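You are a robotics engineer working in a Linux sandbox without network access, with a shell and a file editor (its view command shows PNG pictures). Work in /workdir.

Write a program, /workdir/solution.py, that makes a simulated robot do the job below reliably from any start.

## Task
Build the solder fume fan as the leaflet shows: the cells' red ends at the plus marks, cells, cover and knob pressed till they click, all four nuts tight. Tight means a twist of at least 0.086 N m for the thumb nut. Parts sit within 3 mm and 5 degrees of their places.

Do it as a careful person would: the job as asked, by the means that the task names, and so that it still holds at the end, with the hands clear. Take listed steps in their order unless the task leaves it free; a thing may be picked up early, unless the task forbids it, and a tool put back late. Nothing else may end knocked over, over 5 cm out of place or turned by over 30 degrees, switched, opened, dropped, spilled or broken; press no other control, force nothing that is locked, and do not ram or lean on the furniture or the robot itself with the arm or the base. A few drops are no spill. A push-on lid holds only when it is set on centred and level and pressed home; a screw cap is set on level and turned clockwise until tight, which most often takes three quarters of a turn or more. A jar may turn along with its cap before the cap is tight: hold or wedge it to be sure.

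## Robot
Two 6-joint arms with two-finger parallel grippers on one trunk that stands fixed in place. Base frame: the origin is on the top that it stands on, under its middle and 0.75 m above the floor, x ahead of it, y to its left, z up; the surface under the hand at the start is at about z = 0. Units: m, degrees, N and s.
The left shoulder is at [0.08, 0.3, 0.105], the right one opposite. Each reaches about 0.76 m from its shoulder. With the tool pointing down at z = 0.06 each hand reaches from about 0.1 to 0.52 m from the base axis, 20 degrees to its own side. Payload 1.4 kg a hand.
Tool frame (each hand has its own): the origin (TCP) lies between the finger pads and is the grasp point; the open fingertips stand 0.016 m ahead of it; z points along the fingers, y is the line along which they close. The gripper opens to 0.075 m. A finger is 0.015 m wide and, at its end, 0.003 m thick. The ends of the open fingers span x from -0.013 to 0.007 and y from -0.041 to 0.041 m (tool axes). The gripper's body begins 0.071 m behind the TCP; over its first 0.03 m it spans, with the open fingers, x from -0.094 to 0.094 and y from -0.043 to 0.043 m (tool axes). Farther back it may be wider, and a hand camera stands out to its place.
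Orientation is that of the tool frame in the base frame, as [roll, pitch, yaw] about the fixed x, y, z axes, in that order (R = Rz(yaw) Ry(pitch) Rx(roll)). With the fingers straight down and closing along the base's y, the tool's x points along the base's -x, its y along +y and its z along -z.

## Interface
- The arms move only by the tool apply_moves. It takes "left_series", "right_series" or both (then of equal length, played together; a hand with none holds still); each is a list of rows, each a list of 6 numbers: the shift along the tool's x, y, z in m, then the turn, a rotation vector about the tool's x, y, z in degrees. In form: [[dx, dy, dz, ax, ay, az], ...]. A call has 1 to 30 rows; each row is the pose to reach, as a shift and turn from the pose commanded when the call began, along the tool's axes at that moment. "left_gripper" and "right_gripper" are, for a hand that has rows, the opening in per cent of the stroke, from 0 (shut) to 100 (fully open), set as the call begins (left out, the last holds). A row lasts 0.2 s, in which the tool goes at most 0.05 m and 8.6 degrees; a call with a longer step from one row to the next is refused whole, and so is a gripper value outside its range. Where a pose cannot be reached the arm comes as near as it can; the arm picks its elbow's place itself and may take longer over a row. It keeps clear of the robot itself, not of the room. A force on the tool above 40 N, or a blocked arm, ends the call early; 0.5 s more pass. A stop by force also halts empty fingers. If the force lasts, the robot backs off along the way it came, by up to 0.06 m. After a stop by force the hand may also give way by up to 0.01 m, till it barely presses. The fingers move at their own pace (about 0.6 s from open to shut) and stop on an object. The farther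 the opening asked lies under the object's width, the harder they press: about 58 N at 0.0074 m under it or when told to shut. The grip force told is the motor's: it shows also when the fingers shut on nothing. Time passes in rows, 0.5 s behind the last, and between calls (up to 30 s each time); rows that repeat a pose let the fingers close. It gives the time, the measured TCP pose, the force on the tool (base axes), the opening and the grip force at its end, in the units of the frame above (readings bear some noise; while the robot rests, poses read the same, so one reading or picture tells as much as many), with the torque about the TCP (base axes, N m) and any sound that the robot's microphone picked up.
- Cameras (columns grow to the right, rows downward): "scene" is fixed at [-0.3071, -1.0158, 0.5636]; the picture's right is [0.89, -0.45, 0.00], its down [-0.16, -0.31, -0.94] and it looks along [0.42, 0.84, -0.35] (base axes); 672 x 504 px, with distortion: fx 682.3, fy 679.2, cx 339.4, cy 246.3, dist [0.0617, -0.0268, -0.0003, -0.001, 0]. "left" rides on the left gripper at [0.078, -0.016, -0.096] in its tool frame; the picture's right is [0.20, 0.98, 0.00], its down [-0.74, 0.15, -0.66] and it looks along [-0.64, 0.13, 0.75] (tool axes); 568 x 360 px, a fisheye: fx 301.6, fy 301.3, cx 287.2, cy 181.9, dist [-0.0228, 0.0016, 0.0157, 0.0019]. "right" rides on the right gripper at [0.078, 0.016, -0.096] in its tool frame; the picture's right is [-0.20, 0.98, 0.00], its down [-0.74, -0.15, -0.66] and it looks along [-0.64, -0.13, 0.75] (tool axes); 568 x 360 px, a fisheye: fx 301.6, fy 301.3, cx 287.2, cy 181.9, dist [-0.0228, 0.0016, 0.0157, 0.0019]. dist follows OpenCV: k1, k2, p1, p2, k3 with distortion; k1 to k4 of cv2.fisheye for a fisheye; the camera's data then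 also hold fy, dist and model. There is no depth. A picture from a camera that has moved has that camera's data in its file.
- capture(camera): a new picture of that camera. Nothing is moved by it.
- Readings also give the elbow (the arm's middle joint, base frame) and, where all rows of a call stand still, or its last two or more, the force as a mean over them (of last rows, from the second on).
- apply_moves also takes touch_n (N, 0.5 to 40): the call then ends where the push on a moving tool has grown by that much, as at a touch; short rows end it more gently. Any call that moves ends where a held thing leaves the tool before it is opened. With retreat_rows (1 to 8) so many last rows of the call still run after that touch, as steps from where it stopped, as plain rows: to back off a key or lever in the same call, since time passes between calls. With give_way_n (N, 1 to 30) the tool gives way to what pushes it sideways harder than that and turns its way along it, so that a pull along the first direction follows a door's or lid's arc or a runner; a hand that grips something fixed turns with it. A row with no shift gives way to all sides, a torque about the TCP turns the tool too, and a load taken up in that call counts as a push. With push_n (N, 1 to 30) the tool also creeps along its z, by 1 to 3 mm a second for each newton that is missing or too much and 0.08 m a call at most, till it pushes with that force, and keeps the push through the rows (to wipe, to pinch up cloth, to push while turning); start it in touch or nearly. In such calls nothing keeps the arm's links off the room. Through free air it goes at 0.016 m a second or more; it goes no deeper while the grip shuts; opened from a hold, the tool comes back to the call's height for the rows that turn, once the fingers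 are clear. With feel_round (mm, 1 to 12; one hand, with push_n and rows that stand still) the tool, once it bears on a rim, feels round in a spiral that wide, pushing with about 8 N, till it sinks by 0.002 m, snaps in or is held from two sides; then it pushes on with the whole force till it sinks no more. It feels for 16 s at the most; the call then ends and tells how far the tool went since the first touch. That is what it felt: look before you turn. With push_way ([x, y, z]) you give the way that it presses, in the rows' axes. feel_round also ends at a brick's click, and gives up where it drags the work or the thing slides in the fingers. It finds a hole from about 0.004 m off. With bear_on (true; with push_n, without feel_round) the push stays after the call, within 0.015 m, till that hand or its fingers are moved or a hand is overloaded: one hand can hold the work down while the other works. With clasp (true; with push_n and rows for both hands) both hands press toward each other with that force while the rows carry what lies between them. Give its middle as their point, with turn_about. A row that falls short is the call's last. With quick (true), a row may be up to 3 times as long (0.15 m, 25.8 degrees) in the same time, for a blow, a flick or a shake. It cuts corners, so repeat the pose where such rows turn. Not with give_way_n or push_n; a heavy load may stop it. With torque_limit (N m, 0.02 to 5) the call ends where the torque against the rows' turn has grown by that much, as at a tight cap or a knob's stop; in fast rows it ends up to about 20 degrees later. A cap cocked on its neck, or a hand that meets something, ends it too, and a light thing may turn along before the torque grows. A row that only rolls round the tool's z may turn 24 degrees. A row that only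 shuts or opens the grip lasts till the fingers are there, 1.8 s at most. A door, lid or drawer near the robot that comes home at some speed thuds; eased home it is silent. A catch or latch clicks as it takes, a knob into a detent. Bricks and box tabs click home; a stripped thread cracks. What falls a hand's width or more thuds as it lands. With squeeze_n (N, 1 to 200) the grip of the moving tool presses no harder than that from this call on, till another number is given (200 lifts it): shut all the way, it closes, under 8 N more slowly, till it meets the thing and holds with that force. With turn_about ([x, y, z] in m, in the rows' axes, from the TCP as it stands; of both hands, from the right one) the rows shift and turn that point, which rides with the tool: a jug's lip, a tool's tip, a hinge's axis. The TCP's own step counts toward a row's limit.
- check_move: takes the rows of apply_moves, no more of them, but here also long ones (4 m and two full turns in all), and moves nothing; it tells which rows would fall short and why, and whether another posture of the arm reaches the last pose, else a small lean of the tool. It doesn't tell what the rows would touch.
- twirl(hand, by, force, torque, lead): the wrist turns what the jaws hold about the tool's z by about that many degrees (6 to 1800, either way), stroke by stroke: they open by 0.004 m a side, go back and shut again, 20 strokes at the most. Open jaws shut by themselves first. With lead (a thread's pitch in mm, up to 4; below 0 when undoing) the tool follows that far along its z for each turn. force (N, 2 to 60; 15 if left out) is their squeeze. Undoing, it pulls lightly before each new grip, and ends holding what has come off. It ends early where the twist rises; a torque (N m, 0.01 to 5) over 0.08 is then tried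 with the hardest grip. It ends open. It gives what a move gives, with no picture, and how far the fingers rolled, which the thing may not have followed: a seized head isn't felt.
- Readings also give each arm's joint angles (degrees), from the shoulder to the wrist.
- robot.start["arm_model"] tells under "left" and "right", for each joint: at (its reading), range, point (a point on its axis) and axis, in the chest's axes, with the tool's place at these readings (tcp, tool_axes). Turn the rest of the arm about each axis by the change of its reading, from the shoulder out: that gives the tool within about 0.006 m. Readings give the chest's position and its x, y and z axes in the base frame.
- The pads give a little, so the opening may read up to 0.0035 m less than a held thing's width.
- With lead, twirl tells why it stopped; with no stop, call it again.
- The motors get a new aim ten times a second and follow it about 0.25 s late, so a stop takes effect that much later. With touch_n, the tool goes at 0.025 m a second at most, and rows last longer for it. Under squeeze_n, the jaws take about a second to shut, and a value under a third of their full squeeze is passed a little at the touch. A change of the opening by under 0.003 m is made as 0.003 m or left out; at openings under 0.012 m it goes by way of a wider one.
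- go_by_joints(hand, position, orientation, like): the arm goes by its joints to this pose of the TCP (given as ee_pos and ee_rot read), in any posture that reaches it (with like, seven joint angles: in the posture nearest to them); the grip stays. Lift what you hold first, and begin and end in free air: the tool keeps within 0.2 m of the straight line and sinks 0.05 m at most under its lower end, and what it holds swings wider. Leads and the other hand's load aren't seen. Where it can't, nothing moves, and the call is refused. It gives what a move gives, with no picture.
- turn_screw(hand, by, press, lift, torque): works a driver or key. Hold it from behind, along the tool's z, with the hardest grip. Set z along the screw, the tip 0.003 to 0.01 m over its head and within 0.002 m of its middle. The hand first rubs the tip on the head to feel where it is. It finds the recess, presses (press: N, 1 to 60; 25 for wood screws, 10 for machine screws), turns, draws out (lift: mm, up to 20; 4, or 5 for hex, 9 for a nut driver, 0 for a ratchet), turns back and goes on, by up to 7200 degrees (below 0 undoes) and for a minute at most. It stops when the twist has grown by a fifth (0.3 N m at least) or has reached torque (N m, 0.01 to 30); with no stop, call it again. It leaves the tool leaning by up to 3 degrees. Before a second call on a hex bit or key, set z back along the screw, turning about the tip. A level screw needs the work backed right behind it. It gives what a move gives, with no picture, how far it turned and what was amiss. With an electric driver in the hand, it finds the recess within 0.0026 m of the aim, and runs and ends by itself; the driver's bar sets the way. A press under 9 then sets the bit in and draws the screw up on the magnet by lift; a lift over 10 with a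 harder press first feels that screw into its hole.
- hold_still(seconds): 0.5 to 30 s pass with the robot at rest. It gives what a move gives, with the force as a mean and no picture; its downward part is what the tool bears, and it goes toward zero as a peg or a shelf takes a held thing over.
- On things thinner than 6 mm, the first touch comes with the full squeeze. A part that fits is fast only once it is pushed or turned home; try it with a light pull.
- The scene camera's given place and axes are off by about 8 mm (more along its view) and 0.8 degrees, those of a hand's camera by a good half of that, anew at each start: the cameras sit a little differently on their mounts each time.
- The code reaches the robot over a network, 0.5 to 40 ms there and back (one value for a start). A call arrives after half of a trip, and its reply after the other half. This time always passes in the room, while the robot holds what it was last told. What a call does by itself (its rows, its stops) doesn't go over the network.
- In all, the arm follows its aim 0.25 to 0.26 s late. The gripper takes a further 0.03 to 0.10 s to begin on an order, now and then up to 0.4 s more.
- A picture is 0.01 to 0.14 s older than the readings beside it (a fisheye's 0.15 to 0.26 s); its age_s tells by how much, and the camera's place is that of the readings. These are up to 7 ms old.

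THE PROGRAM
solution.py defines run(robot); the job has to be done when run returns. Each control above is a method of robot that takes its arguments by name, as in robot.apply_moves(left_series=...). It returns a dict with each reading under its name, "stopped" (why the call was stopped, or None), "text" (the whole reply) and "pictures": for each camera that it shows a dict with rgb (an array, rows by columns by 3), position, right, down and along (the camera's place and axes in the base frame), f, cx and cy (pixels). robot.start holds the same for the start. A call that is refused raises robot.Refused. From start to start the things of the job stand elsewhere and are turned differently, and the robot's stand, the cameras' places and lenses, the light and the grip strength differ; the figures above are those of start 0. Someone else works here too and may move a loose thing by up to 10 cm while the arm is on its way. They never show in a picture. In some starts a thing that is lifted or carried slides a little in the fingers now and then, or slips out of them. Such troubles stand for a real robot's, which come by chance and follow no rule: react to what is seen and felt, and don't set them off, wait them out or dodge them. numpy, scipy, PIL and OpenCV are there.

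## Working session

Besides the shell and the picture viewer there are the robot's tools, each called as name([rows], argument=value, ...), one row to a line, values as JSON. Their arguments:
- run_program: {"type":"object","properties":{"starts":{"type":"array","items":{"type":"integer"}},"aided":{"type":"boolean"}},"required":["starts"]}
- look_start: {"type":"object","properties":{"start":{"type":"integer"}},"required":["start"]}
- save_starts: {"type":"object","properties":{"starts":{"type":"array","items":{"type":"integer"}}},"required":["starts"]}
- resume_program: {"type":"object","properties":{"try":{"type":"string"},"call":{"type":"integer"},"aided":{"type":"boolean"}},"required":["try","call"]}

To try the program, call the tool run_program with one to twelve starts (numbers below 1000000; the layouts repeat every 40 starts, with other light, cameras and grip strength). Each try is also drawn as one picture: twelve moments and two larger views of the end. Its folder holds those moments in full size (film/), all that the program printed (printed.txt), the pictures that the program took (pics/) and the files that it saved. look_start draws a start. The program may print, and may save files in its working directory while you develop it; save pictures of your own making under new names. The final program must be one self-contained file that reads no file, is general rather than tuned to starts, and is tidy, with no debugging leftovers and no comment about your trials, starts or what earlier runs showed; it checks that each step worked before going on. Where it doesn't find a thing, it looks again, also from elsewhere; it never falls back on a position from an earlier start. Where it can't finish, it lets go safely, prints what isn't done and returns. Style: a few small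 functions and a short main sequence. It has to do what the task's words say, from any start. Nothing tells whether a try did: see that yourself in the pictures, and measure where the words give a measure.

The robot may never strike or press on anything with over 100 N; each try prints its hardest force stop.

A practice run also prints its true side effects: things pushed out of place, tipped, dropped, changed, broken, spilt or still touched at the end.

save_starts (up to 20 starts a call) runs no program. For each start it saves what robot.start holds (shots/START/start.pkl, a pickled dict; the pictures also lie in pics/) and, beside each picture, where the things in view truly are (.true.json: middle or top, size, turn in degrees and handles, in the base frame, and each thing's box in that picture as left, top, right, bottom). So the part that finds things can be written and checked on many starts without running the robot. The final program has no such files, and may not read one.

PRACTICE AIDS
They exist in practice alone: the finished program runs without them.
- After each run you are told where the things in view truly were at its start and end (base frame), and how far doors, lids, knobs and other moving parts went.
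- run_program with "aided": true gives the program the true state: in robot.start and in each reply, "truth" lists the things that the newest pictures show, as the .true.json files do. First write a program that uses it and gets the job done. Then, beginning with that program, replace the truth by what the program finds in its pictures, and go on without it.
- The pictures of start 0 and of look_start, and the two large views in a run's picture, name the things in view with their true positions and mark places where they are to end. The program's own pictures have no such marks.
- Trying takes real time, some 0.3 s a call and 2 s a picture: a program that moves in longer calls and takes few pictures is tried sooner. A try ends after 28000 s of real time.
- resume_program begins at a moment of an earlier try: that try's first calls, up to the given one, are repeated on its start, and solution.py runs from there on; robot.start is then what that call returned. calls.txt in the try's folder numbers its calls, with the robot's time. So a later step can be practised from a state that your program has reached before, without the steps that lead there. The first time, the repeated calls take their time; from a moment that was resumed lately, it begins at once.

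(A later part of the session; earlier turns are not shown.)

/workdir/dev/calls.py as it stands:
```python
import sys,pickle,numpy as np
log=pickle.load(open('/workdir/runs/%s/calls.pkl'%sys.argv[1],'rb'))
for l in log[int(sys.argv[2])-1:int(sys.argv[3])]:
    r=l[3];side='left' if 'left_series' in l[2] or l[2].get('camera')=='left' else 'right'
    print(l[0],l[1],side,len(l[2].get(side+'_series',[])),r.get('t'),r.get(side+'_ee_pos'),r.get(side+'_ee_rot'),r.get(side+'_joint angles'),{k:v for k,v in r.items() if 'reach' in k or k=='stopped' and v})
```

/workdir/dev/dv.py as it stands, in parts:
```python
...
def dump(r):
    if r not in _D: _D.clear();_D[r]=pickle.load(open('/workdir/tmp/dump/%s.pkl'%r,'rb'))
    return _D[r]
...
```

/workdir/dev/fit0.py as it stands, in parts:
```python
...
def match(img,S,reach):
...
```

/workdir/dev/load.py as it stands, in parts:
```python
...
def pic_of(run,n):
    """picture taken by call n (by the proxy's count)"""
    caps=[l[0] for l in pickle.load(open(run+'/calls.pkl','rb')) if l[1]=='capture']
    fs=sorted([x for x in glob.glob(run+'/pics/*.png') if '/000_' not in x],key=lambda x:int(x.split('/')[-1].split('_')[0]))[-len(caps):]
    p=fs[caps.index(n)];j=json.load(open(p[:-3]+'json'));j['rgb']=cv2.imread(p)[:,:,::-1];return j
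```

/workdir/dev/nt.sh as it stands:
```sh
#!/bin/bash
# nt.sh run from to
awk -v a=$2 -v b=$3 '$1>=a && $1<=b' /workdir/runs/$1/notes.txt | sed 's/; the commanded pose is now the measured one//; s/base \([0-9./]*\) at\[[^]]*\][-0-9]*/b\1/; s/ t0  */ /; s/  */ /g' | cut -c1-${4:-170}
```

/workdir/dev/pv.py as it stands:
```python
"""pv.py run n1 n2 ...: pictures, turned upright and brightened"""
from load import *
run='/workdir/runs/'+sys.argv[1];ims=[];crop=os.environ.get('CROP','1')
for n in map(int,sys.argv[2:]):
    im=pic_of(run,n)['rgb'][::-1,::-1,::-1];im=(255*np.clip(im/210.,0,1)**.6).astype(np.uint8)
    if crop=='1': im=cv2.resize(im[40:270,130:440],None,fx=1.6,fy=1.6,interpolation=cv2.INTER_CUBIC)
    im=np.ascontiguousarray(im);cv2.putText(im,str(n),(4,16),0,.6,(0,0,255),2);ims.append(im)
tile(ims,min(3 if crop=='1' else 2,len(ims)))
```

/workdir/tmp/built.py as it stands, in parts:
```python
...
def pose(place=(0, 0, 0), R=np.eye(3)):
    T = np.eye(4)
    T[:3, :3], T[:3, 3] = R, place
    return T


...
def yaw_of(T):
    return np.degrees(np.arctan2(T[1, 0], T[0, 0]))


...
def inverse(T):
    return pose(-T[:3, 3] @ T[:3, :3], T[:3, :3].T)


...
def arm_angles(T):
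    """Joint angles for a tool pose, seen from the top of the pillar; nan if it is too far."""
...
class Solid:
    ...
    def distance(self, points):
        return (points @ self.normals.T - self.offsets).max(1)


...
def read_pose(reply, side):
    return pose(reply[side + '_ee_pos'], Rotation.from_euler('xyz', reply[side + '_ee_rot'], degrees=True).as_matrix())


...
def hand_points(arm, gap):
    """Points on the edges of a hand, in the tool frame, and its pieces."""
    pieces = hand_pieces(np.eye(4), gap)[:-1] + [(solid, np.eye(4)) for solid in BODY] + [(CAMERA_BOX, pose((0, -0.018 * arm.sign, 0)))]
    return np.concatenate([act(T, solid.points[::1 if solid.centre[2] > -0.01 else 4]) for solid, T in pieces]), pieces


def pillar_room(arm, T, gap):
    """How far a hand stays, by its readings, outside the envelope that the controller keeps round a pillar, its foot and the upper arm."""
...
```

View /workdir/tmp/b.png

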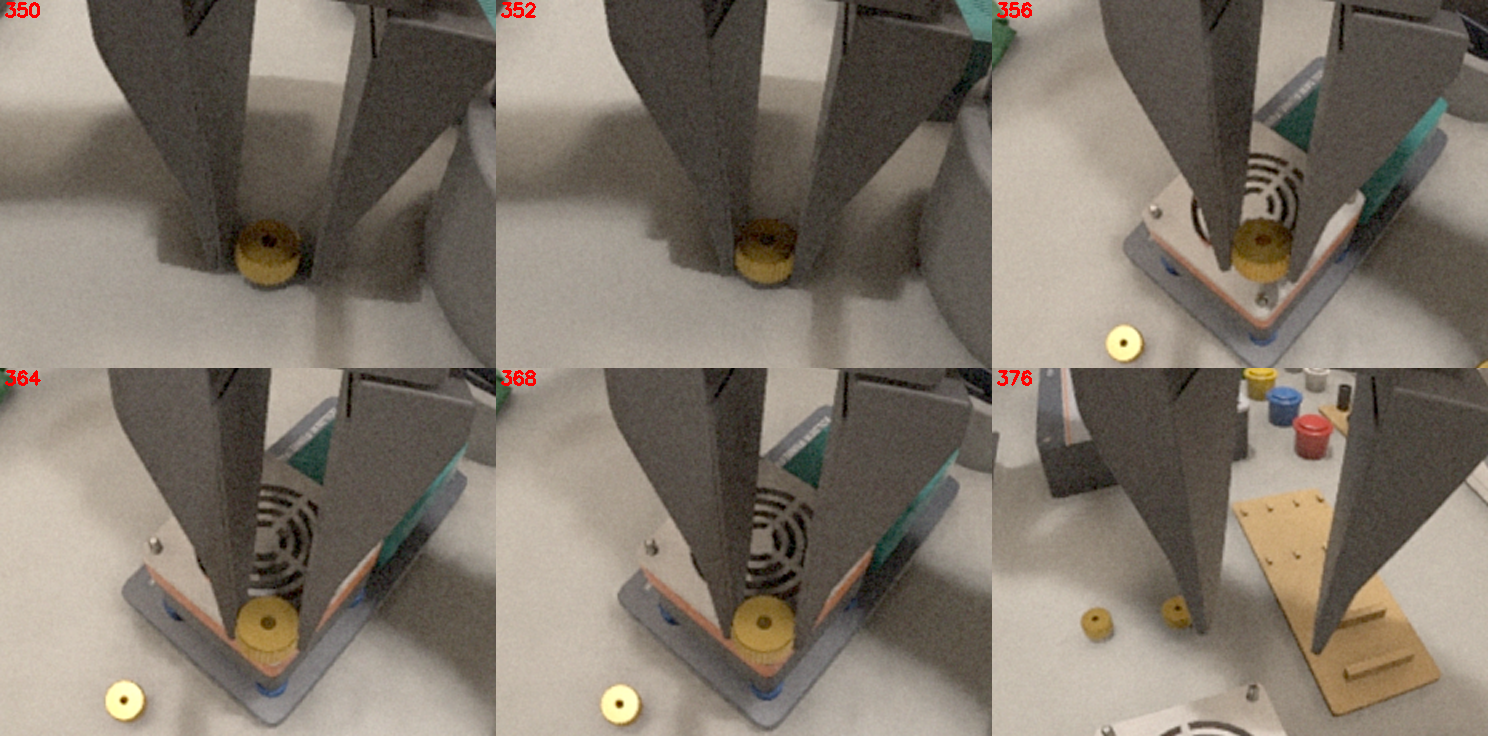

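View /workdir/tmp/a.png

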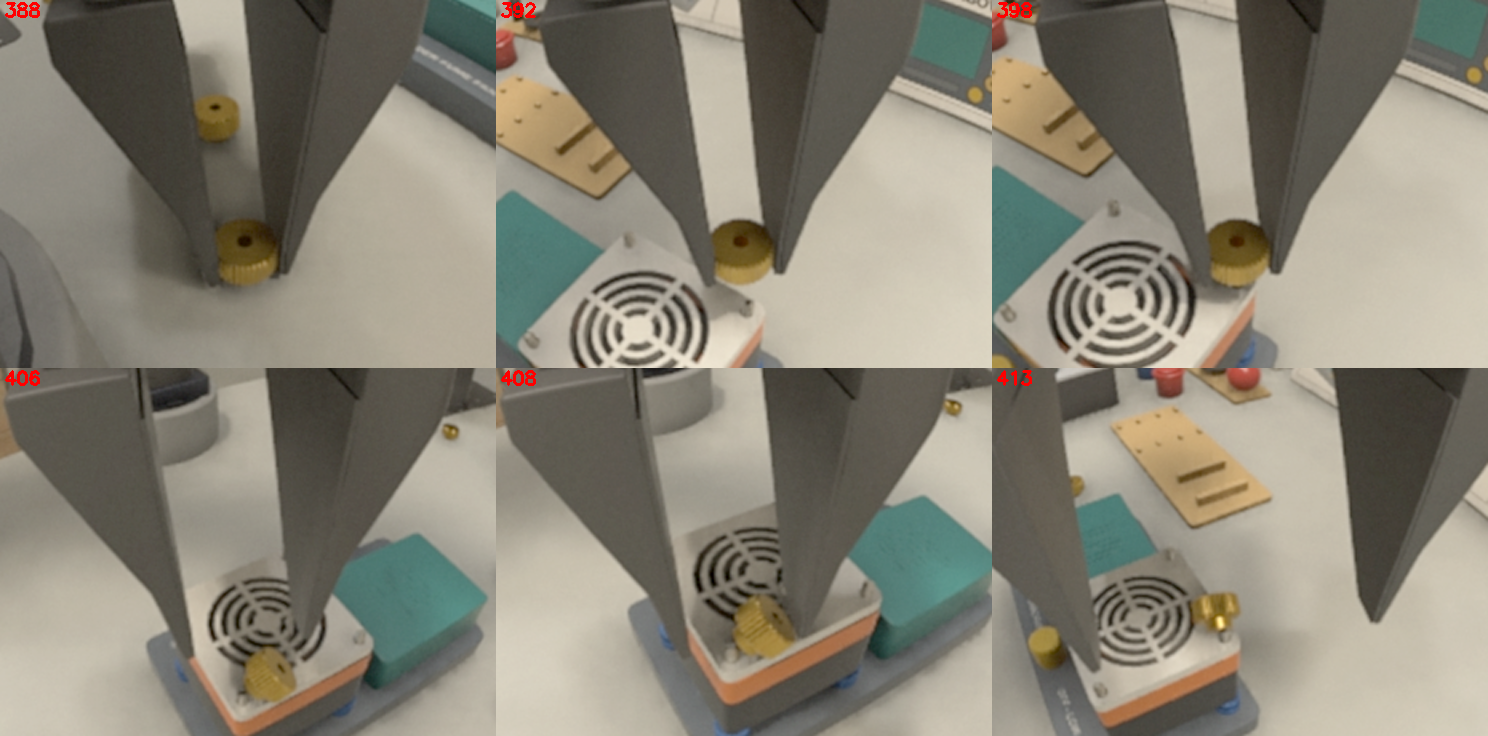

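```bash
cd /workdir; dev/nt.sh 037_start69 520 560 130 | grep -v "inspect.*False" | tail -28; echo ...; dev/nt.sh 037_start69 735 820 130 | grep -v "inspect.*False" | grep -v approach | head -50
```

```text
520 t971 grip 29.0 -> 28.6 0N
521 t973 STEP 14 nut cpu 124 rss 295
521 t973 choose left at[174.4 111.7 0. ]8 lean 0 head -22 cost 1.0 ideal 0.5
526 approach l f0.89 nut 0.79/46 at[174.7 111.8 0. ]8 miss[0.1 -0.6 -40.5|-0.1 0.1 -0.7] trim[0.0 0.0 -1.0
528 approach l f0.81 nut 0.71/48 at[174.5 111.6 0. ]8 miss[-0.2 -0.8 -13.4|0.0 0.2 -0.7] trim[0.2 -0.3 -1.5
530 approach l f0.77 nut 0.60/49 at[174.3 111.6 0. ]8 miss[-0.0 0.6 -0.1|0.0 0.1 -0.6] trim[0.4 0.1 -1.5
531 t995 grip 0.0 -> 15.5 58N
532 pick l f0.76 nut 0.61/34 in[-0.0 -0.1 0.0|-0.0 -0.2 -0.0] 
536 enter l f0.84 nut 0.65/34 in[-2.5 0.2 2.1|-0.0 -6.3 0.0] b0.00/0 
538 enter l f0.85 nut 0.74/34 in[-2.5 0.2 2.1|0.1 -6.1 0.0] b0.95/98 
540 enter l f0.85 nut 0.73/34 in[-2.4 0.2 2.0|0.0 -5.8 0.0] b0.88/99 lastmiss[-2.2 0.2 -0.0|-0.0 0.0 -0.0]
541 t1009 move -1.4 h 3.5 [0.7, -3.1, 3.9] gap 15.5
542 t1013 stroke angle -120 by 120 h 3.81 None [-0.06, -0.03, 0.01]
543 t1014 grip 21.9 -> 21.6 0N
548 tighten l f0.88 b0.79/107 
550 tighten l f0.89 b0.81/116 
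551 t1030 grip 0.0 -> 0.0 45N
551 t1030 !! Setback: a nut is not on its rod. @try_step,tighten
551 t1030 find nut
560 t1052 grip 75.0 -> 74.8 0N
...
735 t1420 grip 29.0 -> 28.6 0N
736 t1422 STEP 15 nut cpu 170 rss 295
736 t1422 find nut
740 inspect [ 17. -17. 71.] h140 True
740 found nut on[ 19. -19.8 71.4] y-45 t0.0
740 choose right on[ 19. -19.8 71.4] y-45 t0.0 lean 0 head 123 cost 2.9 ideal 0.6
748 t1444 grip 0.0 -> 15.8 58N
749 pick r f0.65 nut 0.56/37 in[-0.1 0.2 0.2|0.1 0.3 0.0] 
753 enter r f0.80 nut 0.00/0 in[-0.2 0.3 0.9|0.1 1.8 -0.0] b0.00/0 LOST 
753 !! Setback: the base is not where it should be. @try_step,mount,enter,require
753 find base
792 t1516 heard None F [ -6. -7.8 -10.9]
807 t1550 heard None F [ -3.8 -2.5 -13.4]
818 t1573 !! Setback: the right hand was stopped (stopped in row 9 (right hand): the held thing left the tool). @try_step,empty_ha
818 t1573 find base
```

```bash
cd /workdir; cat > dev/jumps.py <<'E'
import re,glob,sys,numpy as np
for f in sorted(glob.glob('/workdir/runs/03[1-9]_*/notes.txt')+glob.glob('/workdir/runs/04*/notes.txt')):
    last=None
    for l in open(f):
        m=re.match(r'(\d+) t\d+\s+(pick|enter|put_aside) (\w) f(\S+) (\w+) (\S+) in\[(.*?)\|(.*?)\]',l)
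        if not m: continue
        v=np.array((m[7]+' '+m[8]).split(),float)
        if m[2]=='pick': last=np.zeros(6);n=0;pn=m[1]
        d=v-last;n+=1
        if n<=2 and (np.linalg.norm(d[:3])>1.3 or np.linalg.norm(d[3:])>4.5): print(f.split('/')[-2],pn,m[1],m[2],m[5],m[6],d.round(1))
        last=v
E
python dev/jumps.py
```

```text
031_start10 583 587 enter nut 0.50/37 [ 0.   0.1 -1.6  0.  -7.2  0. ]
031_start15 473 477 enter nut 0.73/29 [-0.2 -0.1  0.5  0.1  6.5 -0. ]
031_start15 540 544 enter nut 0.82/30 [-0.2  0.   0.5  0.   7.4 -0. ]
031_start16 44 49 enter cell 0.67/70 [ 0.2 -0.1  3.  -0.   0.9 -0.2]
031_start16 384 388 enter filter 0.65/51 [ 1.7 -0.8 -1.5  0.  -1.1  0.1]
031_start3 347 347 pick spacer 0.92/29 [-3.1 -0.1 -0.2  0.   0.3 -0. ]
032_start19 426 430 enter nut 0.76/28 [-1.1 -0.1 -1.  -0.   1.7  0. ]
032_start20 144 148 enter spacer 0.99/30 [ 0.   0.   2.5  0.  -0.5  0. ]
032_start20 289 289 pick frame 0.96/219 [ 1.3 -0.1 -0.6  0.1  0.3 -0.1]
032_start21 44 48 enter cell 0.70/76 [ 1.6  0.2 -3.  -0.1  2.4 -0.5]
032_start21 234 234 pick spacer 0.54/27 [-1.7  0.1 -0.2 -0.  -2.   0. ]
032_start26 153 153 pick spacer 0.85/30 [ 1.6  0.1  0.2  0.1 -0.7  0. ]
032_start26 208 212 enter spacer 0.81/31 [ 0.   0.   2.3  0.  -1.2 -0. ]
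032_start28 182 182 pick spacer 0.67/30 [-6.4  0.2 -0.5  0.1 -1.9  0. ]
034_start103 44 49 put_aside nut 0.69/40 [-0.  -0.8  1.6 -0.2 -2.3 -0.1]
035_start1 196 196 pick spacer 1.00/30 [-1.3  0.  -0.3  0.   0.5 -0. ]
035_start1 277 277 pick frame 0.91/208 [-0.7 -0.2 -1.2  0.2 -0.3 -0. ]
035_start2 305 309 put_aside filter 0.76/47 [-2.2 -0.   2.4 -0.1  2.6  0. ]
035_start2 581 581 pick nut 0.68/34 [-1.7 -0.1 -0.3 -0.1 -0.3  0. ]
035_start32 246 250 enter spacer 0.89/30 [ 0.   0.   2.1 -0.1 -1.1  0. ]
035_start34 142 146 enter spacer 0.88/28 [ 0.2 -0.1  1.6  0.  -0.8 -0. ]
035_start34 222 222 pick spacer 0.77/29 [-1.4  0.3 -0.4  0.1 -1.2  0. ]
035_start34 290 294 enter fan 0.80/167 [ 1.1  0.2  4.7 -0.3  0.9 -0.1]
035_start35 301 305 enter filter 0.64/48 [ 0.9 -0.1  3.7 -0.1  0.2  0. ]
035_start36 67 71 enter cell 0.76/78 [ 1.9 -0.1  3.4 -0.1  3.9 -0.4]
035_start36 523 527 enter nut 0.72/35 [-1.2  0.   0.6  0.1 -2.4  0. ]
035_start38 240 240 pick spacer 0.51/31 [ 2.   0.1 -0.2  0.2 -3.6  0. ]
035_start38 507 511 enter nut 0.64/38 [-0.6 -0.1 -2.3 -0.1 -8.7 -0. ]
036_start205 257 261 enter fan 0.75/169 [ 0.5  0.1  3.5 -0.1 -0.6  0.1]
036_start206 304 308 enter filter 0.73/55 [ 2.4  0.8 -2.   0.1 -3.4  0.2]
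036_start206 559 563 enter nut 0.71/29 [-0.3 -0.2  0.6  0.   6.1 -0. ]
036_start207 302 306 enter filter 0.78/50 [ 0.7  0.1  2.7  0.  -0.1  0. ]
036_start208 88 88 pick cell 0.64/80 [-1.2  2.2  0.1  0.  -1.2 -0.2]
036_start208 538 542 enter nut 0.69/29 [-0.3 -0.   0.5  0.   7.3 -0. ]
036_start209 44 48 enter cell 0.71/74 [ 1.1  0.3 -2.6 -0.1  3.2 -0.4]
036_start209 199 199 pick spacer 0.84/32 [-2.  -0.  -0.4 -0.   0.3  0. ]
036_start211 67 71 put_aside cell 0.67/75 [ 0.5 -0.2 -1.5  0.   4.8  0.2]
036_start211 170 174 enter spacer 0.72/30 [-0.7  0.2  3.8 -0.1 -0.7 -0. ]
036_start224 173 173 pick spacer 0.93/28 [-3.5 -0.4 -0.3 -0.1 -1.4 -0. ]
036_start230 312 316 enter spacer 0.49/27 [-1.3  0.  -1.7 -0.  -0.4  0. ]
036_start270 330 330 pick spacer 0.71/28 [-3.3 -0.1 -0.2 -0.1 -3.1  0. ]
036_start270 525 529 enter nut 0.61/38 [-1.2  0.2  0.1  0.2 -5.5  0. ]
037_start14 222 222 pick spacer 0.97/29 [-3.8 -0.2 -0.3 -0.1 -1.   0. ]
037_start203 499 503 enter nut 0.72/27 [-0.5 -0.3  0.7  0.2  6.1 -0.1]
037_start223 370 374 enter nut 0.64/33 [-1.   0.1  0.9  0.1  0.7  0. ]
037_start223 575 580 put_aside nut 0.68/41 [ 2.9 -1.  -0.8 -0.7 -2.1 -0.3]
037_start229 176 180 enter spacer 0.83/31 [ 0.1 -0.1  2.3  0.  -1.   0. ]
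037_start231 339 343 enter filter 0.69/47 [ 0.6  0.   2.6  0.1 -0.4  0. ]
037_start231 388 392 enter nut 0.70/34 [-2.4 -0.4  2.8  0.1 -0.1  0. ]
037_start231 512 516 enter nut 0.75/31 [-0.3 -0.2  0.5  0.   5.8  0. ]
037_start237 159 159 pick spacer 0.79/26 [-1.4 -0.2 -0.3 -0.1  0.4  0. ]
037_start25 351 355 enter nut 0.63/29 [ 0.8 -0.5  0.  -0.1 15.2  0. ]
037_start69 352 352 pick nut 0.53/40 [ -0.6  -0.6  -0.2  -0.1 -16.9  -0. ]
037_start69 532 536 enter nut 0.65/34 [-2.5  0.3  2.1  0.  -6.1  0. ]
037_start69 681 685 enter nut 0.66/35 [-2.7  0.2  2.   0.  -7.1  0. ]
```

```bash
cd /workdir; dev/nt.sh 037_start210 360 386 150; python dev/calls.py 037_start210 364 386 | grep -v capture | cut -c1-330 | sed "s/hand out of reach, approached as far as the arm can//"; python dev/pv.py 037_start210 366 371 373
```

```text
360 t586 move -2.2 h -0.1 [1.2, -0.7, 4.4] gap 58.8
361 t587 grip 65.0 -> 64.9 0N
363 finish l f0.98 b0.92/92 frame 0.82/203 on[41.7 8. 50.4] y180 t0.3 
363 STEP 10 filter cpu 102 rss 294
363 choose left at[ -7.3 169.6 -0.4]78 lean 0 head -102 cost 5.6 ideal 0.7
367 approach l f0.88 filter 1.00/61 at[ -6.8 168.3 -0.4]78 miss[-0.5 -7.3 -33.7|-0.3 0.2 -0.3] trim[0.0 0.0 -1.0
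369 approach l f0.73 filter 1.00/63 at[ -7.2 168.7 -0.4]78 miss[-0.7 0.2 -5.9|0.4 0.1 0.4] trim[-0.1 0.2 0.5
371 approach l f0.63 filter 0.89/63 at[ -7.5 168.7 -0.4]78 miss[-0.5 0.7 0.8|0.3 0.2 0.4] trim[-0.1 0.6 0.9
372 t604 grip 36.0 -> 38.1 28N
373 pick l f0.57 filter 0.95/47 in[0.3 0.1 -0.2|0.1 0.4 -0.2] 
374 t605 !! Setback: the filter needs another grip. @try_step,mount,__init__
374 t605 aside filter
378 t610 !! Setback: no way leads to a pose. @try_step,empty_hands,put_aside,bring,travel
378 t610 aside filter
382 t615 !! Setback: no way leads to a pose. @try_step,empty_hands,put_aside,bring,travel
382 t615 aside filter
386 t619 !! Setback: no way leads to a pose. @try_step,empty_hands,put_aside,bring,travel
386 t619 aside filter
364 apply_moves left 4 591.0 [0.1852, 0.0055, 0.1416] [175.1, 16.3, 86.1] [68.9, 3.7, 0.0, 96.5, 63.0, 87.6, -24.0] {}
365 apply_moves left 16 593.9 [-0.0295, 0.1231, 0.1408] [179.9, 8.9, 76.2] [115.8, -14.6, 0.0, 112.8, 73.1, 91.9, 11.9] {'left ': "row 11 (row 11: the arm would meet the robot's body; short by 0.024 m and 1.0 degrees)"}
366 apply_moves left 20 598.4 [-0.042, 0.134, 0.0609] [180.0, 8.7, 77.4] [120.0, -14.1, 0.0, 130.7, 55.1, 92.6, 17.2] {}
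368 apply_moves left 7 600.7 [-0.042, 0.1256, 0.0333] [179.9, 9.4, 77.0] [119.1, -11.1, 0.0, 134.9, 47.2, 92.7, 15.9] {}
370 apply_moves left 4 602.2 [-0.0429, 0.125, 0.0266] [179.9, 9.3, 76.9] [119.2, -10.1, 0.0, 135.8, 45.5, 92.7, 15.9] {}
372 apply_moves left 5 604.3 [-0.0426, 0.1253, 0.0256] [180.0, 9.0, 77.1] [119.0, -9.9, 0.0, 135.8, 45.5, 92.5, 15.9] {}
374 apply_moves left 2 605.4 [-0.0421, 0.126, 0.0336] [179.9, 8.7, 77.1] [119.0, -10.6, 0.0, 134.4, 47.7, 92.5, 15.9] {}
375 apply_moves left 5 607.7 [-0.0411, 0.1269, 0.055] [179.9, 8.8, 77.1] [118.9, -12.5, 0.0, 130.9, 53.2, 92.5, 15.9] {'left ': "row 2 (row 2: the arm would meet the robot's body; short by 0.013 m and 0.0 degrees)"}
376 apply_moves left 23 608.6 [-0.0414, 0.1268, 0.055] [179.9, 8.8, 77.1] [119.0, -12.5, 0.0, 130.9, 53.2, 92.5, 15.9] {'left ': "row 1 (row 1: the arm would meet the robot's body; short by 0.011 m and 0.0 degrees)"}
377 apply_moves left 25 609.3 [-0.0414, 0.1268, 0.055] [179.9, 8.8, 77.1] [119.0, -12.5, 0.0, 130.9, 53.2, 92.5, 15.9] {'left ': "row 1 (row 1: the arm would meet the robot's body; short by 0.011 m and 0.0 degrees)"}
378 apply_moves left 25 610.1 [-0.0414, 0.1268, 0.055] [179.9, 8.8, 77.1] [119.0, -12.5, 0.0, 130.9, 53.2, 92.5, 15.9] {'left ': "row 1 (row 1: the arm would meet the robot's body; short by 0.011 m and 0.0 degrees)"}
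379 apply_moves left 5 612.3 [-0.0414, 0.1268, 0.0551] [179.9, 8.8, 77.1] [119.0, -12.5, 0.0, 130.8, 53.2, 92.5, 15.9] {'left ': "row 1 (row 1: the arm would meet the robot's body; short by 0.01 m and 0.0 degrees)"}
380 apply_moves left 23 613.1 [-0.0414, 0.1267, 0.0551] [179.9, 8.8, 77.1] [119.0, -12.5, 0.0, 130.8, 53.2, 92.5, 15.9] {'left ': "row 1 (row 1: the arm would meet the robot's body; short by 0.011 m and 0.0 degrees)"}
381 apply_moves left 25 613.9 [-0.0414, 0.1267, 0.0551] [179.9, 8.9, 77.1] [119.0, -12.5, 0.0, 130.8, 53.2, 92.5, 15.9] {'left ': "row 1 (row 1: the arm would meet the robot's body; short by 0.011 m and 0.0 degrees)"}
382 apply_moves left 25 614.6 [-0.0415, 0.1267, 0.0551] [179.9, 8.9, 77.1] [119.0, -12.5, 0.0, 130.8, 53.2, 92.5, 15.9] {'left ': "row 1 (row 1: the arm would meet the robot's body; short by 0.011 m and 0.0 degrees)"}
383 apply_moves left 5 616.7 [-0.0412, 0.1271, 0.0557] [179.9, 8.8, 77.1] [119.0, -12.6, 0.0, 130.8, 53.4, 92.5, 15.9] {'left ': "row 1 (row 1: the arm would meet the robot's body; short by 0.009 m and 0.0 degrees)"}
384 apply_moves left 22 617.5 [-0.0412, 0.1271, 0.0557] [179.9, 8.8, 77.1] [119.0, -12.6, 0.0, 130.8, 53.4, 92.5, 15.9] {'left ': "row 1 (row 1: the arm would meet the robot's body; short by 0.011 m and 0.0 degrees)"}
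385 apply_moves left 25 618.3 [-0.0412, 0.1271, 0.0558] [179.9, 8.8, 77.1] [119.0, -12.6, 0.0, 130.8, 53.4, 92.5, 15.9] {'left ': "row 1 (row 1: the arm would meet the robot's body; short by 0.012 m and 0.0 degrees)"}
386 apply_moves left 25 619.0 [-0.0412, 0.1271, 0.0558] [179.9, 8.8, 77.1] [119.0, -12.6, 0.0, 130.8, 53.4, 92.5, 15.9] {'left ': "row 1 (row 1: the arm would meet the robot's body; short by 0.011 m and 0.0 degrees)"}Traceback (most recent call last):
  File "/workdir/dev/pv.py", line 5, in <module>
    im=pic_of(run,n)['rgb'][::-1,::-1,::-1];im=(255*np.clip(im/210.,0,1)**.6).astype(np.uint8)
       ~~~~~~^^^^^^^
  File "/workdir/dev/load.py", line 68, in pic_of
    p=fs[caps.index(n)];j=json.load(open(p[:-3]+'json'));j['rgb']=cv2.imread(p)[:,:,::-1];return j
         ~~~~~~~~~~^^^
ValueError: 366 is not in list
```

View /workdir/runs/037_start210/film.png

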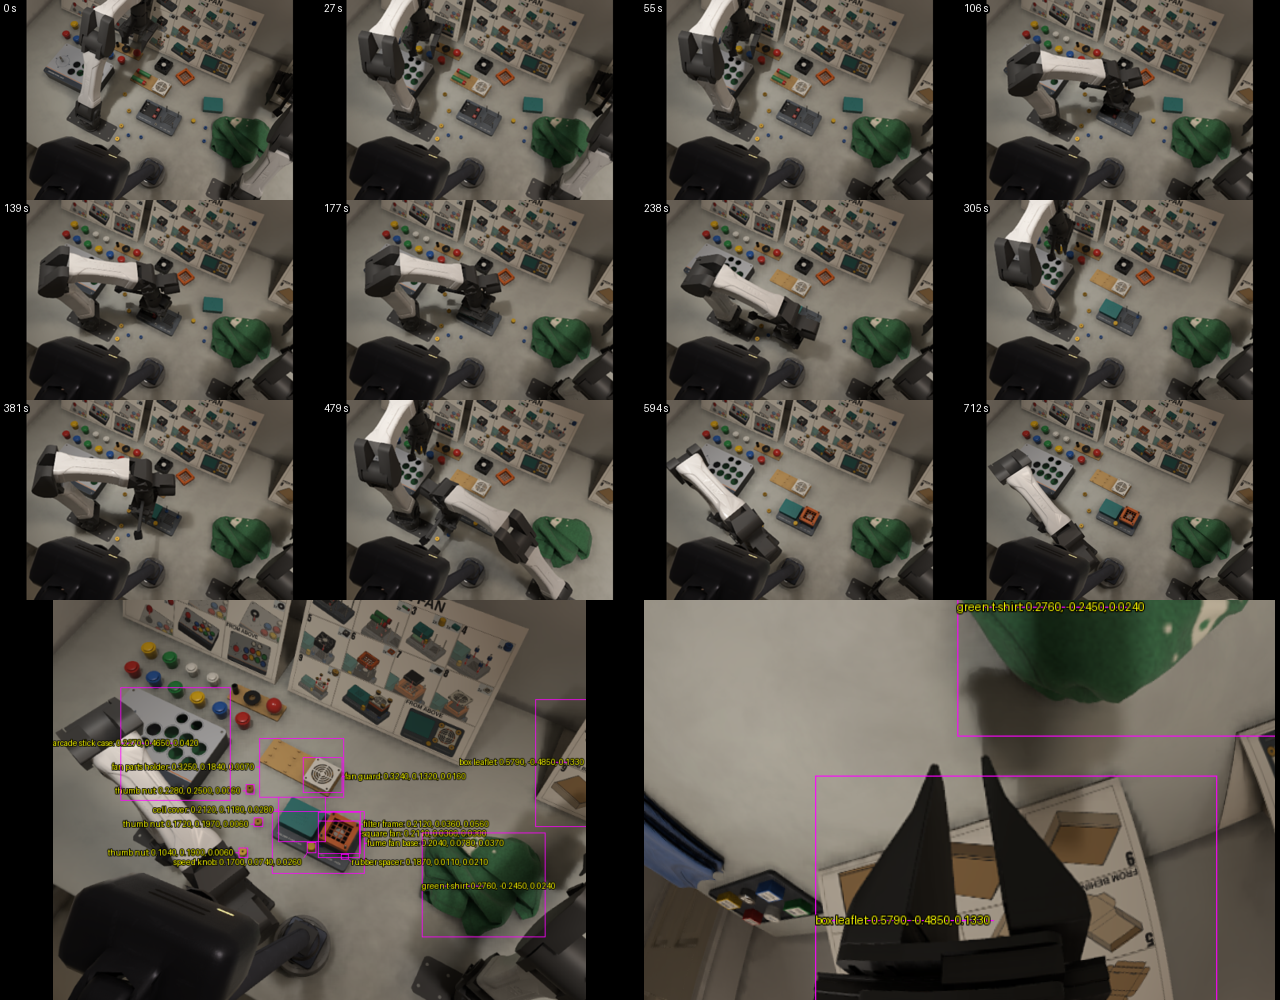

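```bash
cd /workdir; cat > dev/t_body.py <<'E'
import load
from load import *
ev=[];ok=[]
for f in sorted(glob.glob('/workdir/runs/03*/calls.pkl')+glob.glob('/workdir/runs/029*/calls.pkl')):
    try: log=pickle.load(open(f,'rb'))
    except Exception: continue
    for n,name,kw,r in log:
        if name!='apply_moves' or 'left_ee_pos' not in r: continue
        side='left' if 'left_series' in kw else 'right'
        k=[v for k,v in r.items() if 'reach' in k]
        row=(f.split('/')[-2],n,side,read_pose(r,side),r[side+'_finger_gap'],k[0] if k else None)
        if k and 'body' in k[0]: ev.append(row)
        elif not k and np.linalg.norm(row[3][:2,3])<0.2: ok.append(row)
pickle.dump((ev,ok),open('/workdir/tmp/body.pkl','wb'));print(len(ev),len(ok))
E
cd dev; python t_body.py; cat > t_body2.py <<'E'
import load
from load import *
ev,ok=pickle.load(open('/workdir/tmp/body.pkl','rb'))
class A:
    def __init__(s,sign): s.sign=sign;s.pillar=pose((0.06,0.3*sign,0.105));s.tool=s
    def angles_for(s,T): return arm_angles(inverse(s.pillar)@T)
arms={'left':A(1),'right':A(-1)}
def info(e):
    run,n,side,T,gap,msg=e;arm=arms[side];gap=round(gap,2)
    pts=act(T,hand_points(arm,gap)[0]);d=[s.distance(pts) for s in SOLIDS['trunk'][:3]];k=int(np.argmin([x.min() for x in d]))
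    return pillar_room(arm,T,gap),[x.min() for x in d],hand_points(arm,gap)[0][d[k].argmin()]
if __name__=='__main__':
    last=None
    for e in ev:
        p,d,pt=info(e)
        if p>0.006 and (last is None or np.linalg.norm(last-e[3][:3,3])>0.004): print(e[0],e[1],e[2][0],(e[3][:3,3]*1e3).round(),'h%.0f'%((yaw_of(e[3])+360)%360-180),'gap%.0f'%(e[4]*1e3),'p%.0f'%(p*1e3),(np.array(d)*1e3).round(),(pt*1e3).round())
        last=e[3][:3,3]
    r=sorted([(min(info(e)[1]),i) for i,e in enumerate(ok)])[:14]
    for _,i in r:
        e=ok[i];p,d,pt=info(e);print('OK',e[0],e[1],e[2][0],(e[3][:3,3]*1e3).round(),'h%.0f'%((yaw_of(e[3])+360)%360-180),'gap%.0f'%(e[4]*1e3),(np.array(d)*1e3).round(),(pt*1e3).round())
E
python t_body2.py
```

```text
344 5038
029_start10 626 l [ 72. 136.  38.] h-139 gap28 p15 [46. 36. 43.] [-94.  41. -51.]
029_start10 640 l [ 68. 145.  78.] h177 gap29 p31 [75. 96. 95.] [-53.  30. -36.]
029_start10 652 l [ 80. 153.  83.] h13 gap29 p24 [88. 90. 82.] [ 97. -40. -88.]
029_start10 657 l [ 87. 140.  43.] h14 gap29 p20 [64. 68. 76.] [108. -22. -88.]
029_start10 661 l [ 19. 154.  79.] h16 gap29 p21 [76. 98. 87.] [  6. -34. -38.]
029_start11 421 r [ 134. -236.   91.] h98 gap51 p8 [108. 136. 140.] [-95.  53. -68.]
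029_start11 425 r [ 130. -234.  126.] h95 gap51 p10 [127. 151. 146.] [-83.  48. -48.]
029_start7 989 r [ 47.  39. 142.] h126 gap74 p86 [82. 22.  4.] [ -8.  61. -51.]
029_start7 991 r [ 24.  59. 136.] h135 gap74 p95 [76. 17.  1.] [  7.  61. -51.]
029_start7 993 r [ 30.  58. 144.] h134 gap74 p94 [84. 24.  3.] [  4.  61. -51.]
029_start7 1008 l [136. 315. 136.] h44 gap16 p8 [170. 219. 209.] [107. -34. -96.]
029_start7 1009 l [129. 333. 132.] h47 gap16 p8 [179. 228. 219.] [ 107.  -34. -107.]
029_start7 1010 l [139. 312. 132.] h42 gap16 p9 [169. 218. 208.] [107. -34. -96.]
029_start7 1115 l [ -0.  83. 119.] h-97 gap16 p51 [58. 45.  3.] [-95. -20. -51.]
029_start7 1116 l [ 20.  81. 129.] h-95 gap16 p50 [67. 47.  5.] [-95. -36. -52.]
029_start7 1117 l [ 37.  71. 114.] h-97 gap16 p43 [52. 37.  6.] [-94. -36. -51.]
029_start7 1128 l [139. 316. 127.] h38 gap16 p9 [188. 238. 229.] [107. -34. -96.]
029_start7 1129 l [132. 335. 121.] h44 gap16 p9 [202. 251. 243.] [107. -34. -96.]
029_start7 1130 l [129. 336. 126.] h44 gap16 p8 [199. 248. 241.] [107. -34. -96.]
029_start7 1181 l [ 25.  84. 121.] h-94 gap16 p47 [60. 48.  6.] [-95. -36. -52.]
029_start7 1182 l [-14.  84. 117.] h-100 gap16 p49 [55. 42.  6.] [-94. -13. -51.]
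029_start7 1183 l [ 29.  74. 123.] h-94 gap16 p49 [61. 39.  6.] [-95. -36. -52.]
029_start7 1188 l [137. 322. 124.] h40 gap16 p9 [188. 237. 229.] [ 107.  -34. -107.]
029_start7 1189 l [131. 332. 129.] h43 gap16 p8 [193. 243. 236.] [ 107.  -34. -107.]
031_start10 217 l [ 41.  38. 137.] h-45 gap20 p144 [75. 22. 22.] [  3. -13.  15.]
031_start10 219 l [ 25.  38. 117.] h-46 gap20 p150 [56.  4.  6.] [ -5. -13.  15.]
031_start10 221 l [ 26.  39. 109.] h-45 gap20 p147 [48.  3.  6.] [ -5. -13.  15.]
031_start10 302 l [-30. 125. 133.] h-103 gap49 p58 [73. 69. 18.] [-95.  29. -51.]
032_start23 221 l [69. 17. 42.] h-75 gap20 p97 [5. 4. 9.] [ -2. -44. -62.]
034_start23 37 l [157. 344.  72.] h92 gap24 p28 [260. 291. 294.] [107.  -1. -88.]
034_start63 37 l [157. 345.  74.] h92 gap25 p24 [260. 292. 295.] [107.  -1. -88.]
035_start23 547 l [132. 339.  56.] h61 gap25 p7 [216. 245. 249.] [108. -22. -88.]
035_start39 337 r [-51. 127. 137.] h163 gap25 p103 [75. 90. 51.] [   5.   44. -100.]
035_start39 339 r [-50. 129. 131.] h164 gap25 p98 [72. 89. 54.] [   5.   44. -100.]
035_start39 341 r [-52. 128. 138.] h163 gap25 p103 [75. 91. 52.] [   5.   44. -100.]
035_start39 344 l [ 17. 123. 142.] h-112 gap25 p37 [82. 70. 21.] [-95.  13. -52.]
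035_start39 346 l [ 46.  87. 141.] h-108 gap25 p49 [81. 54. -4.] [-95. -36. -52.]
035_start39 348 l [ 50.  74. 138.] h-134 gap25 p77 [78. 47. -1.] [-95. -13. -58.]
037_start210 135 l [73. 62. 31.] h-92 gap21 p47 [11. -2.  2.] [-74. -44. -62.]
037_start210 143 l [72. 60. 33.] h-92 gap21 p49 [13. -1.  2.] [-74. -44. -62.]
037_start210 214 l [58. 66. 67.] h176 gap18 p96 [19. 21. 18.] [-65.  44. -62.]
037_start210 268 l [ 40. 109.  34.] h-165 gap18 p47 [26. 30. 44.] [-53.  25. -36.]
037_start210 365 l [-30. 123. 141.] h-104 gap49 p58 [80. 71. 17.] [-95.  29. -51.]
037_start210 375 l [-41. 127.  55.] h-103 gap38 p46 [39. 16. 18.] [-94.  46. -51.]
037_start229 403 l [ 51.  96. 136.] h-177 gap25 p105 [76. 62. 27.] [ -93.   44. -100.]
037_start229 406 l [ 18. 111. 132.] h-178 gap25 p91 [72. 73. 46.] [ -62.   44. -101.]
037_start69 340 l [ 48.  95. 136.] h179 gap25 p106 [76. 64. 32.] [-77.  44. -62.]
037_start69 341 l [ 18. 110. 131.] h178 gap25 p91 [71. 73. 48.] [-41.  44. -62.]
OK 029_start10 667 l [ 21. 132.  17.] h-74 gap29 [13. -6. 12.] [-95. -41. -52.]
OK 029_start10 669 l [ 21. 132.  17.] h-74 gap29 [14. -5. 12.] [-95. -41. -52.]
OK 029_start10 671 l [ 20. 133.  18.] h-74 gap29 [15. -4. 14.] [-95. -41. -52.]
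OK 037_start210 137 l [72. 64. 32.] h-92 gap21 [12. -2.  2.] [-74. -44. -62.]
OK 029_start10 665 l [ 22. 132.  29.] h-74 gap29 [23. -2. 11.] [-95. -41. -52.]
OK 029_start10 673 l [ 20. 136.  18.] h-74 gap29 [18. -2. 16.] [-95. -41. -52.]
OK 036_start218 448 l [ 89. -11.  91.] h-34 gap29 [32. 42. -1.] [ 97. -40. -88.]
OK 036_start218 360 l [91. -8. 98.] h-30 gap29 [39. 45. -1.] [101. -39. -88.]
OK 031_start10 141 l [72. 62. 23.] h-89 gap10 [12. -1.  6.] [-74. -44. -62.]
OK 036_start218 362 l [91. -8. 98.] h-30 gap16 [39. 46. -1.] [101. -39. -88.]
OK 036_start218 751 l [92. 40. 91.] h-4 gap29 [37. 52. -1.] [104. -38. -88.]
OK 036_start218 683 l [88. 40. 90.] h-6 gap29 [33. 47. -1.] [101. -39. -88.]
OK 036_start218 663 l [88. 40. 91.] h-6 gap29 [32. 47. -1.] [101. -39. -88.]
OK 036_start218 715 l [87. 40. 88.] h-6 gap29 [31. 46. -0.] [101. -39. -88.]
```

```bash
cd /workdir; cat dev/pv.py; dev/nt.sh 037_start25 351 388 120 | grep -v approach | head -32; cat > dev/zoom.py <<'E'
import load
from load import *
ims=[]
for a in sys.argv[1:]:
    run,n=a.split(':');im=pic_of(run,int(n))['rgb'][::-1,::-1,::-1];im=(255*np.clip(im/210.,0,1)**.6).astype(np.uint8)
    c=cv2.resize(im[150:240,225:335],None,fx=3.3,fy=3.3,interpolation=cv2.INTER_CUBIC);cv2.putText(c,a[4:],(3,15),0,.5,(0,0,255),1);ims.append(c)
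while len(ims)%4: ims.append(ims[0]*0)
cv2.imwrite('/workdir/tmp/a.png',np.vstack([np.hstack(ims[k:k+4]) for k in range(0,len(ims),4)]))
E
cd dev; python zoom.py 036_start211:395 036_start211:403 036_start211:414 036_start211:438 037_start25:351 037_start25:355 037_start69:532 037_start69:536
```

```text
"""pv.py run n1 n2 ...: pictures, turned upright and brightened"""
from load import *
run='/workdir/runs/'+sys.argv[1];ims=[];crop=os.environ.get('CROP','1')
for n in map(int,sys.argv[2:]):
    im=pic_of(run,n)['rgb'][::-1,::-1,::-1];im=(255*np.clip(im/210.,0,1)**.6).astype(np.uint8)
    if crop=='1': im=cv2.resize(im[40:270,130:440],None,fx=1.6,fy=1.6,interpolation=cv2.INTER_CUBIC)
    im=np.ascontiguousarray(im);cv2.putText(im,str(n),(4,16),0,.6,(0,0,255),2);ims.append(im)
tile(ims,min(3 if crop=='1' else 2,len(ims)))
351 pick r f0.58 nut 0.45/35 in[-0.2 -0.0 -0.1|-0.0 -0.1 -0.0] 
355 enter r f0.95 nut 0.63/29 in[0.6 -0.5 -0.1|-0.1 15.1 0.0] b0.00/0 
357 enter r f0.90 nut 0.51/29 in[0.8 -0.5 -0.0|0.1 15.9 -0.0] b0.65/159 
359 enter r f0.94 nut 0.00/0 in[0.8 -0.5 -0.0|0.1 15.9 -0.0] b0.66/157 lastmiss[-0.9 -0.0 -0.0|0.0 -0.0 0.0]
361 enter r f0.94 nut 0.60/29 in[0.6 -0.6 0.3|0.2 15.7 -0.1] b0.65/157 lastmiss[-0.8 0.0 -0.0|0.0 -0.0 0.0]
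363 enter r f0.95 nut 0.61/29 in[0.6 -0.6 0.4|0.3 16.0 -0.1] b0.64/157 lastmiss[-1.0 -0.1 -0.0|0.0 0.0 0.0]
365 enter r f0.95 nut 0.59/29 in[0.5 -0.6 0.5|0.4 16.1 -0.1] b0.65/157 lastmiss[-1.0 -0.2 -0.0|0.0 0.0 0.0]
367 enter r f0.95 nut 0.63/29 in[0.5 -0.6 0.7|0.4 16.1 -0.1] b0.65/156 lastmiss[-1.2 -0.2 -0.0|0.0 0.0 0.0]
369 enter r f0.90 nut 0.63/28 in[0.5 -0.7 0.7|0.5 16.3 -0.2] b0.62/156 lastmiss[-1.3 -0.3 -0.0|0.0 0.0 0.0]
371 enter r f0.92 nut 0.61/28 in[0.4 -0.7 0.8|0.5 16.3 -0.2] b0.63/155 lastmiss[-1.3 -0.4 -0.0|0.0 0.0 0.0]
373 enter r f0.92 nut 0.62/28 in[0.3 -0.7 0.9|0.5 16.3 -0.2] b0.64/155 lastmiss[-1.2 -0.3 -0.0|0.0 0.0 0.0]
375 enter r f0.92 nut 0.60/28 in[0.3 -0.7 1.0|0.5 16.4 -0.2] b0.64/155 lastmiss[-1.2 -0.3 -0.0|0.0 0.0 -0.0]
377 enter r f0.93 nut 0.57/28 in[0.3 -0.7 1.0|0.6 16.5 -0.2] b0.62/155 lastmiss[-1.3 -0.5 -0.0|0.0 0.0 0.0]
379 enter r f0.94 nut 0.65/28 in[0.3 -0.7 1.0|0.7 16.4 -0.2] b0.63/155 lastmiss[-1.3 -0.5 -0.0|0.0 0.0 0.0]
381 enter r f0.87 nut 0.66/28 in[0.3 -0.7 1.1|0.7 16.5 -0.2] b0.66/167 lastmiss[-1.3 -0.5 -0.0|0.0 0.0 0.0]
383 enter r f0.88 nut 0.66/28 in[0.2 -0.7 1.1|0.7 16.5 -0.2] b0.66/160 lastmiss[6.6 2.2 -0.0|0.0 0.0 0.0]
385 enter r f0.90 nut 0.62/28 in[0.2 -0.7 1.2|0.8 16.5 -0.2] b0.64/157 lastmiss[4.3 0.1 -0.0|0.0 0.0 0.0]
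387 enter r f0.93 nut 0.63/28 in[0.2 -0.7 1.2|0.8 16.5 -0.3] b0.66/156 lastmiss[1.9 0.5 -0.0|0.0 0.0 -0.0]
387 !! Setback: the nut did not go in. @try_step,mount,enter
387 aside nutTraceback (most recent call last):
  File "/workdir/dev/zoom.py", line 5, in <module>
    run,n=a.split(':');im=pic_of(run,int(n))['rgb'][::-1,::-1,::-1];im=(255*np.clip(im/210.,0,1)**.6).astype(np.uint8)
                          ~~~~~~^^^^^^^^^^^^
  File "/workdir/dev/load.py", line 66, in pic_of
    caps=[l[0] for l in pickle.load(open(run+'/calls.pkl','rb')) if l[1]=='capture']
                                    ~~~~^^^^^^^^^^^^^^^^^^^^^^^
FileNotFoundError: [Errno 2] No such file or directory: '036_start211/calls.pkl'
```

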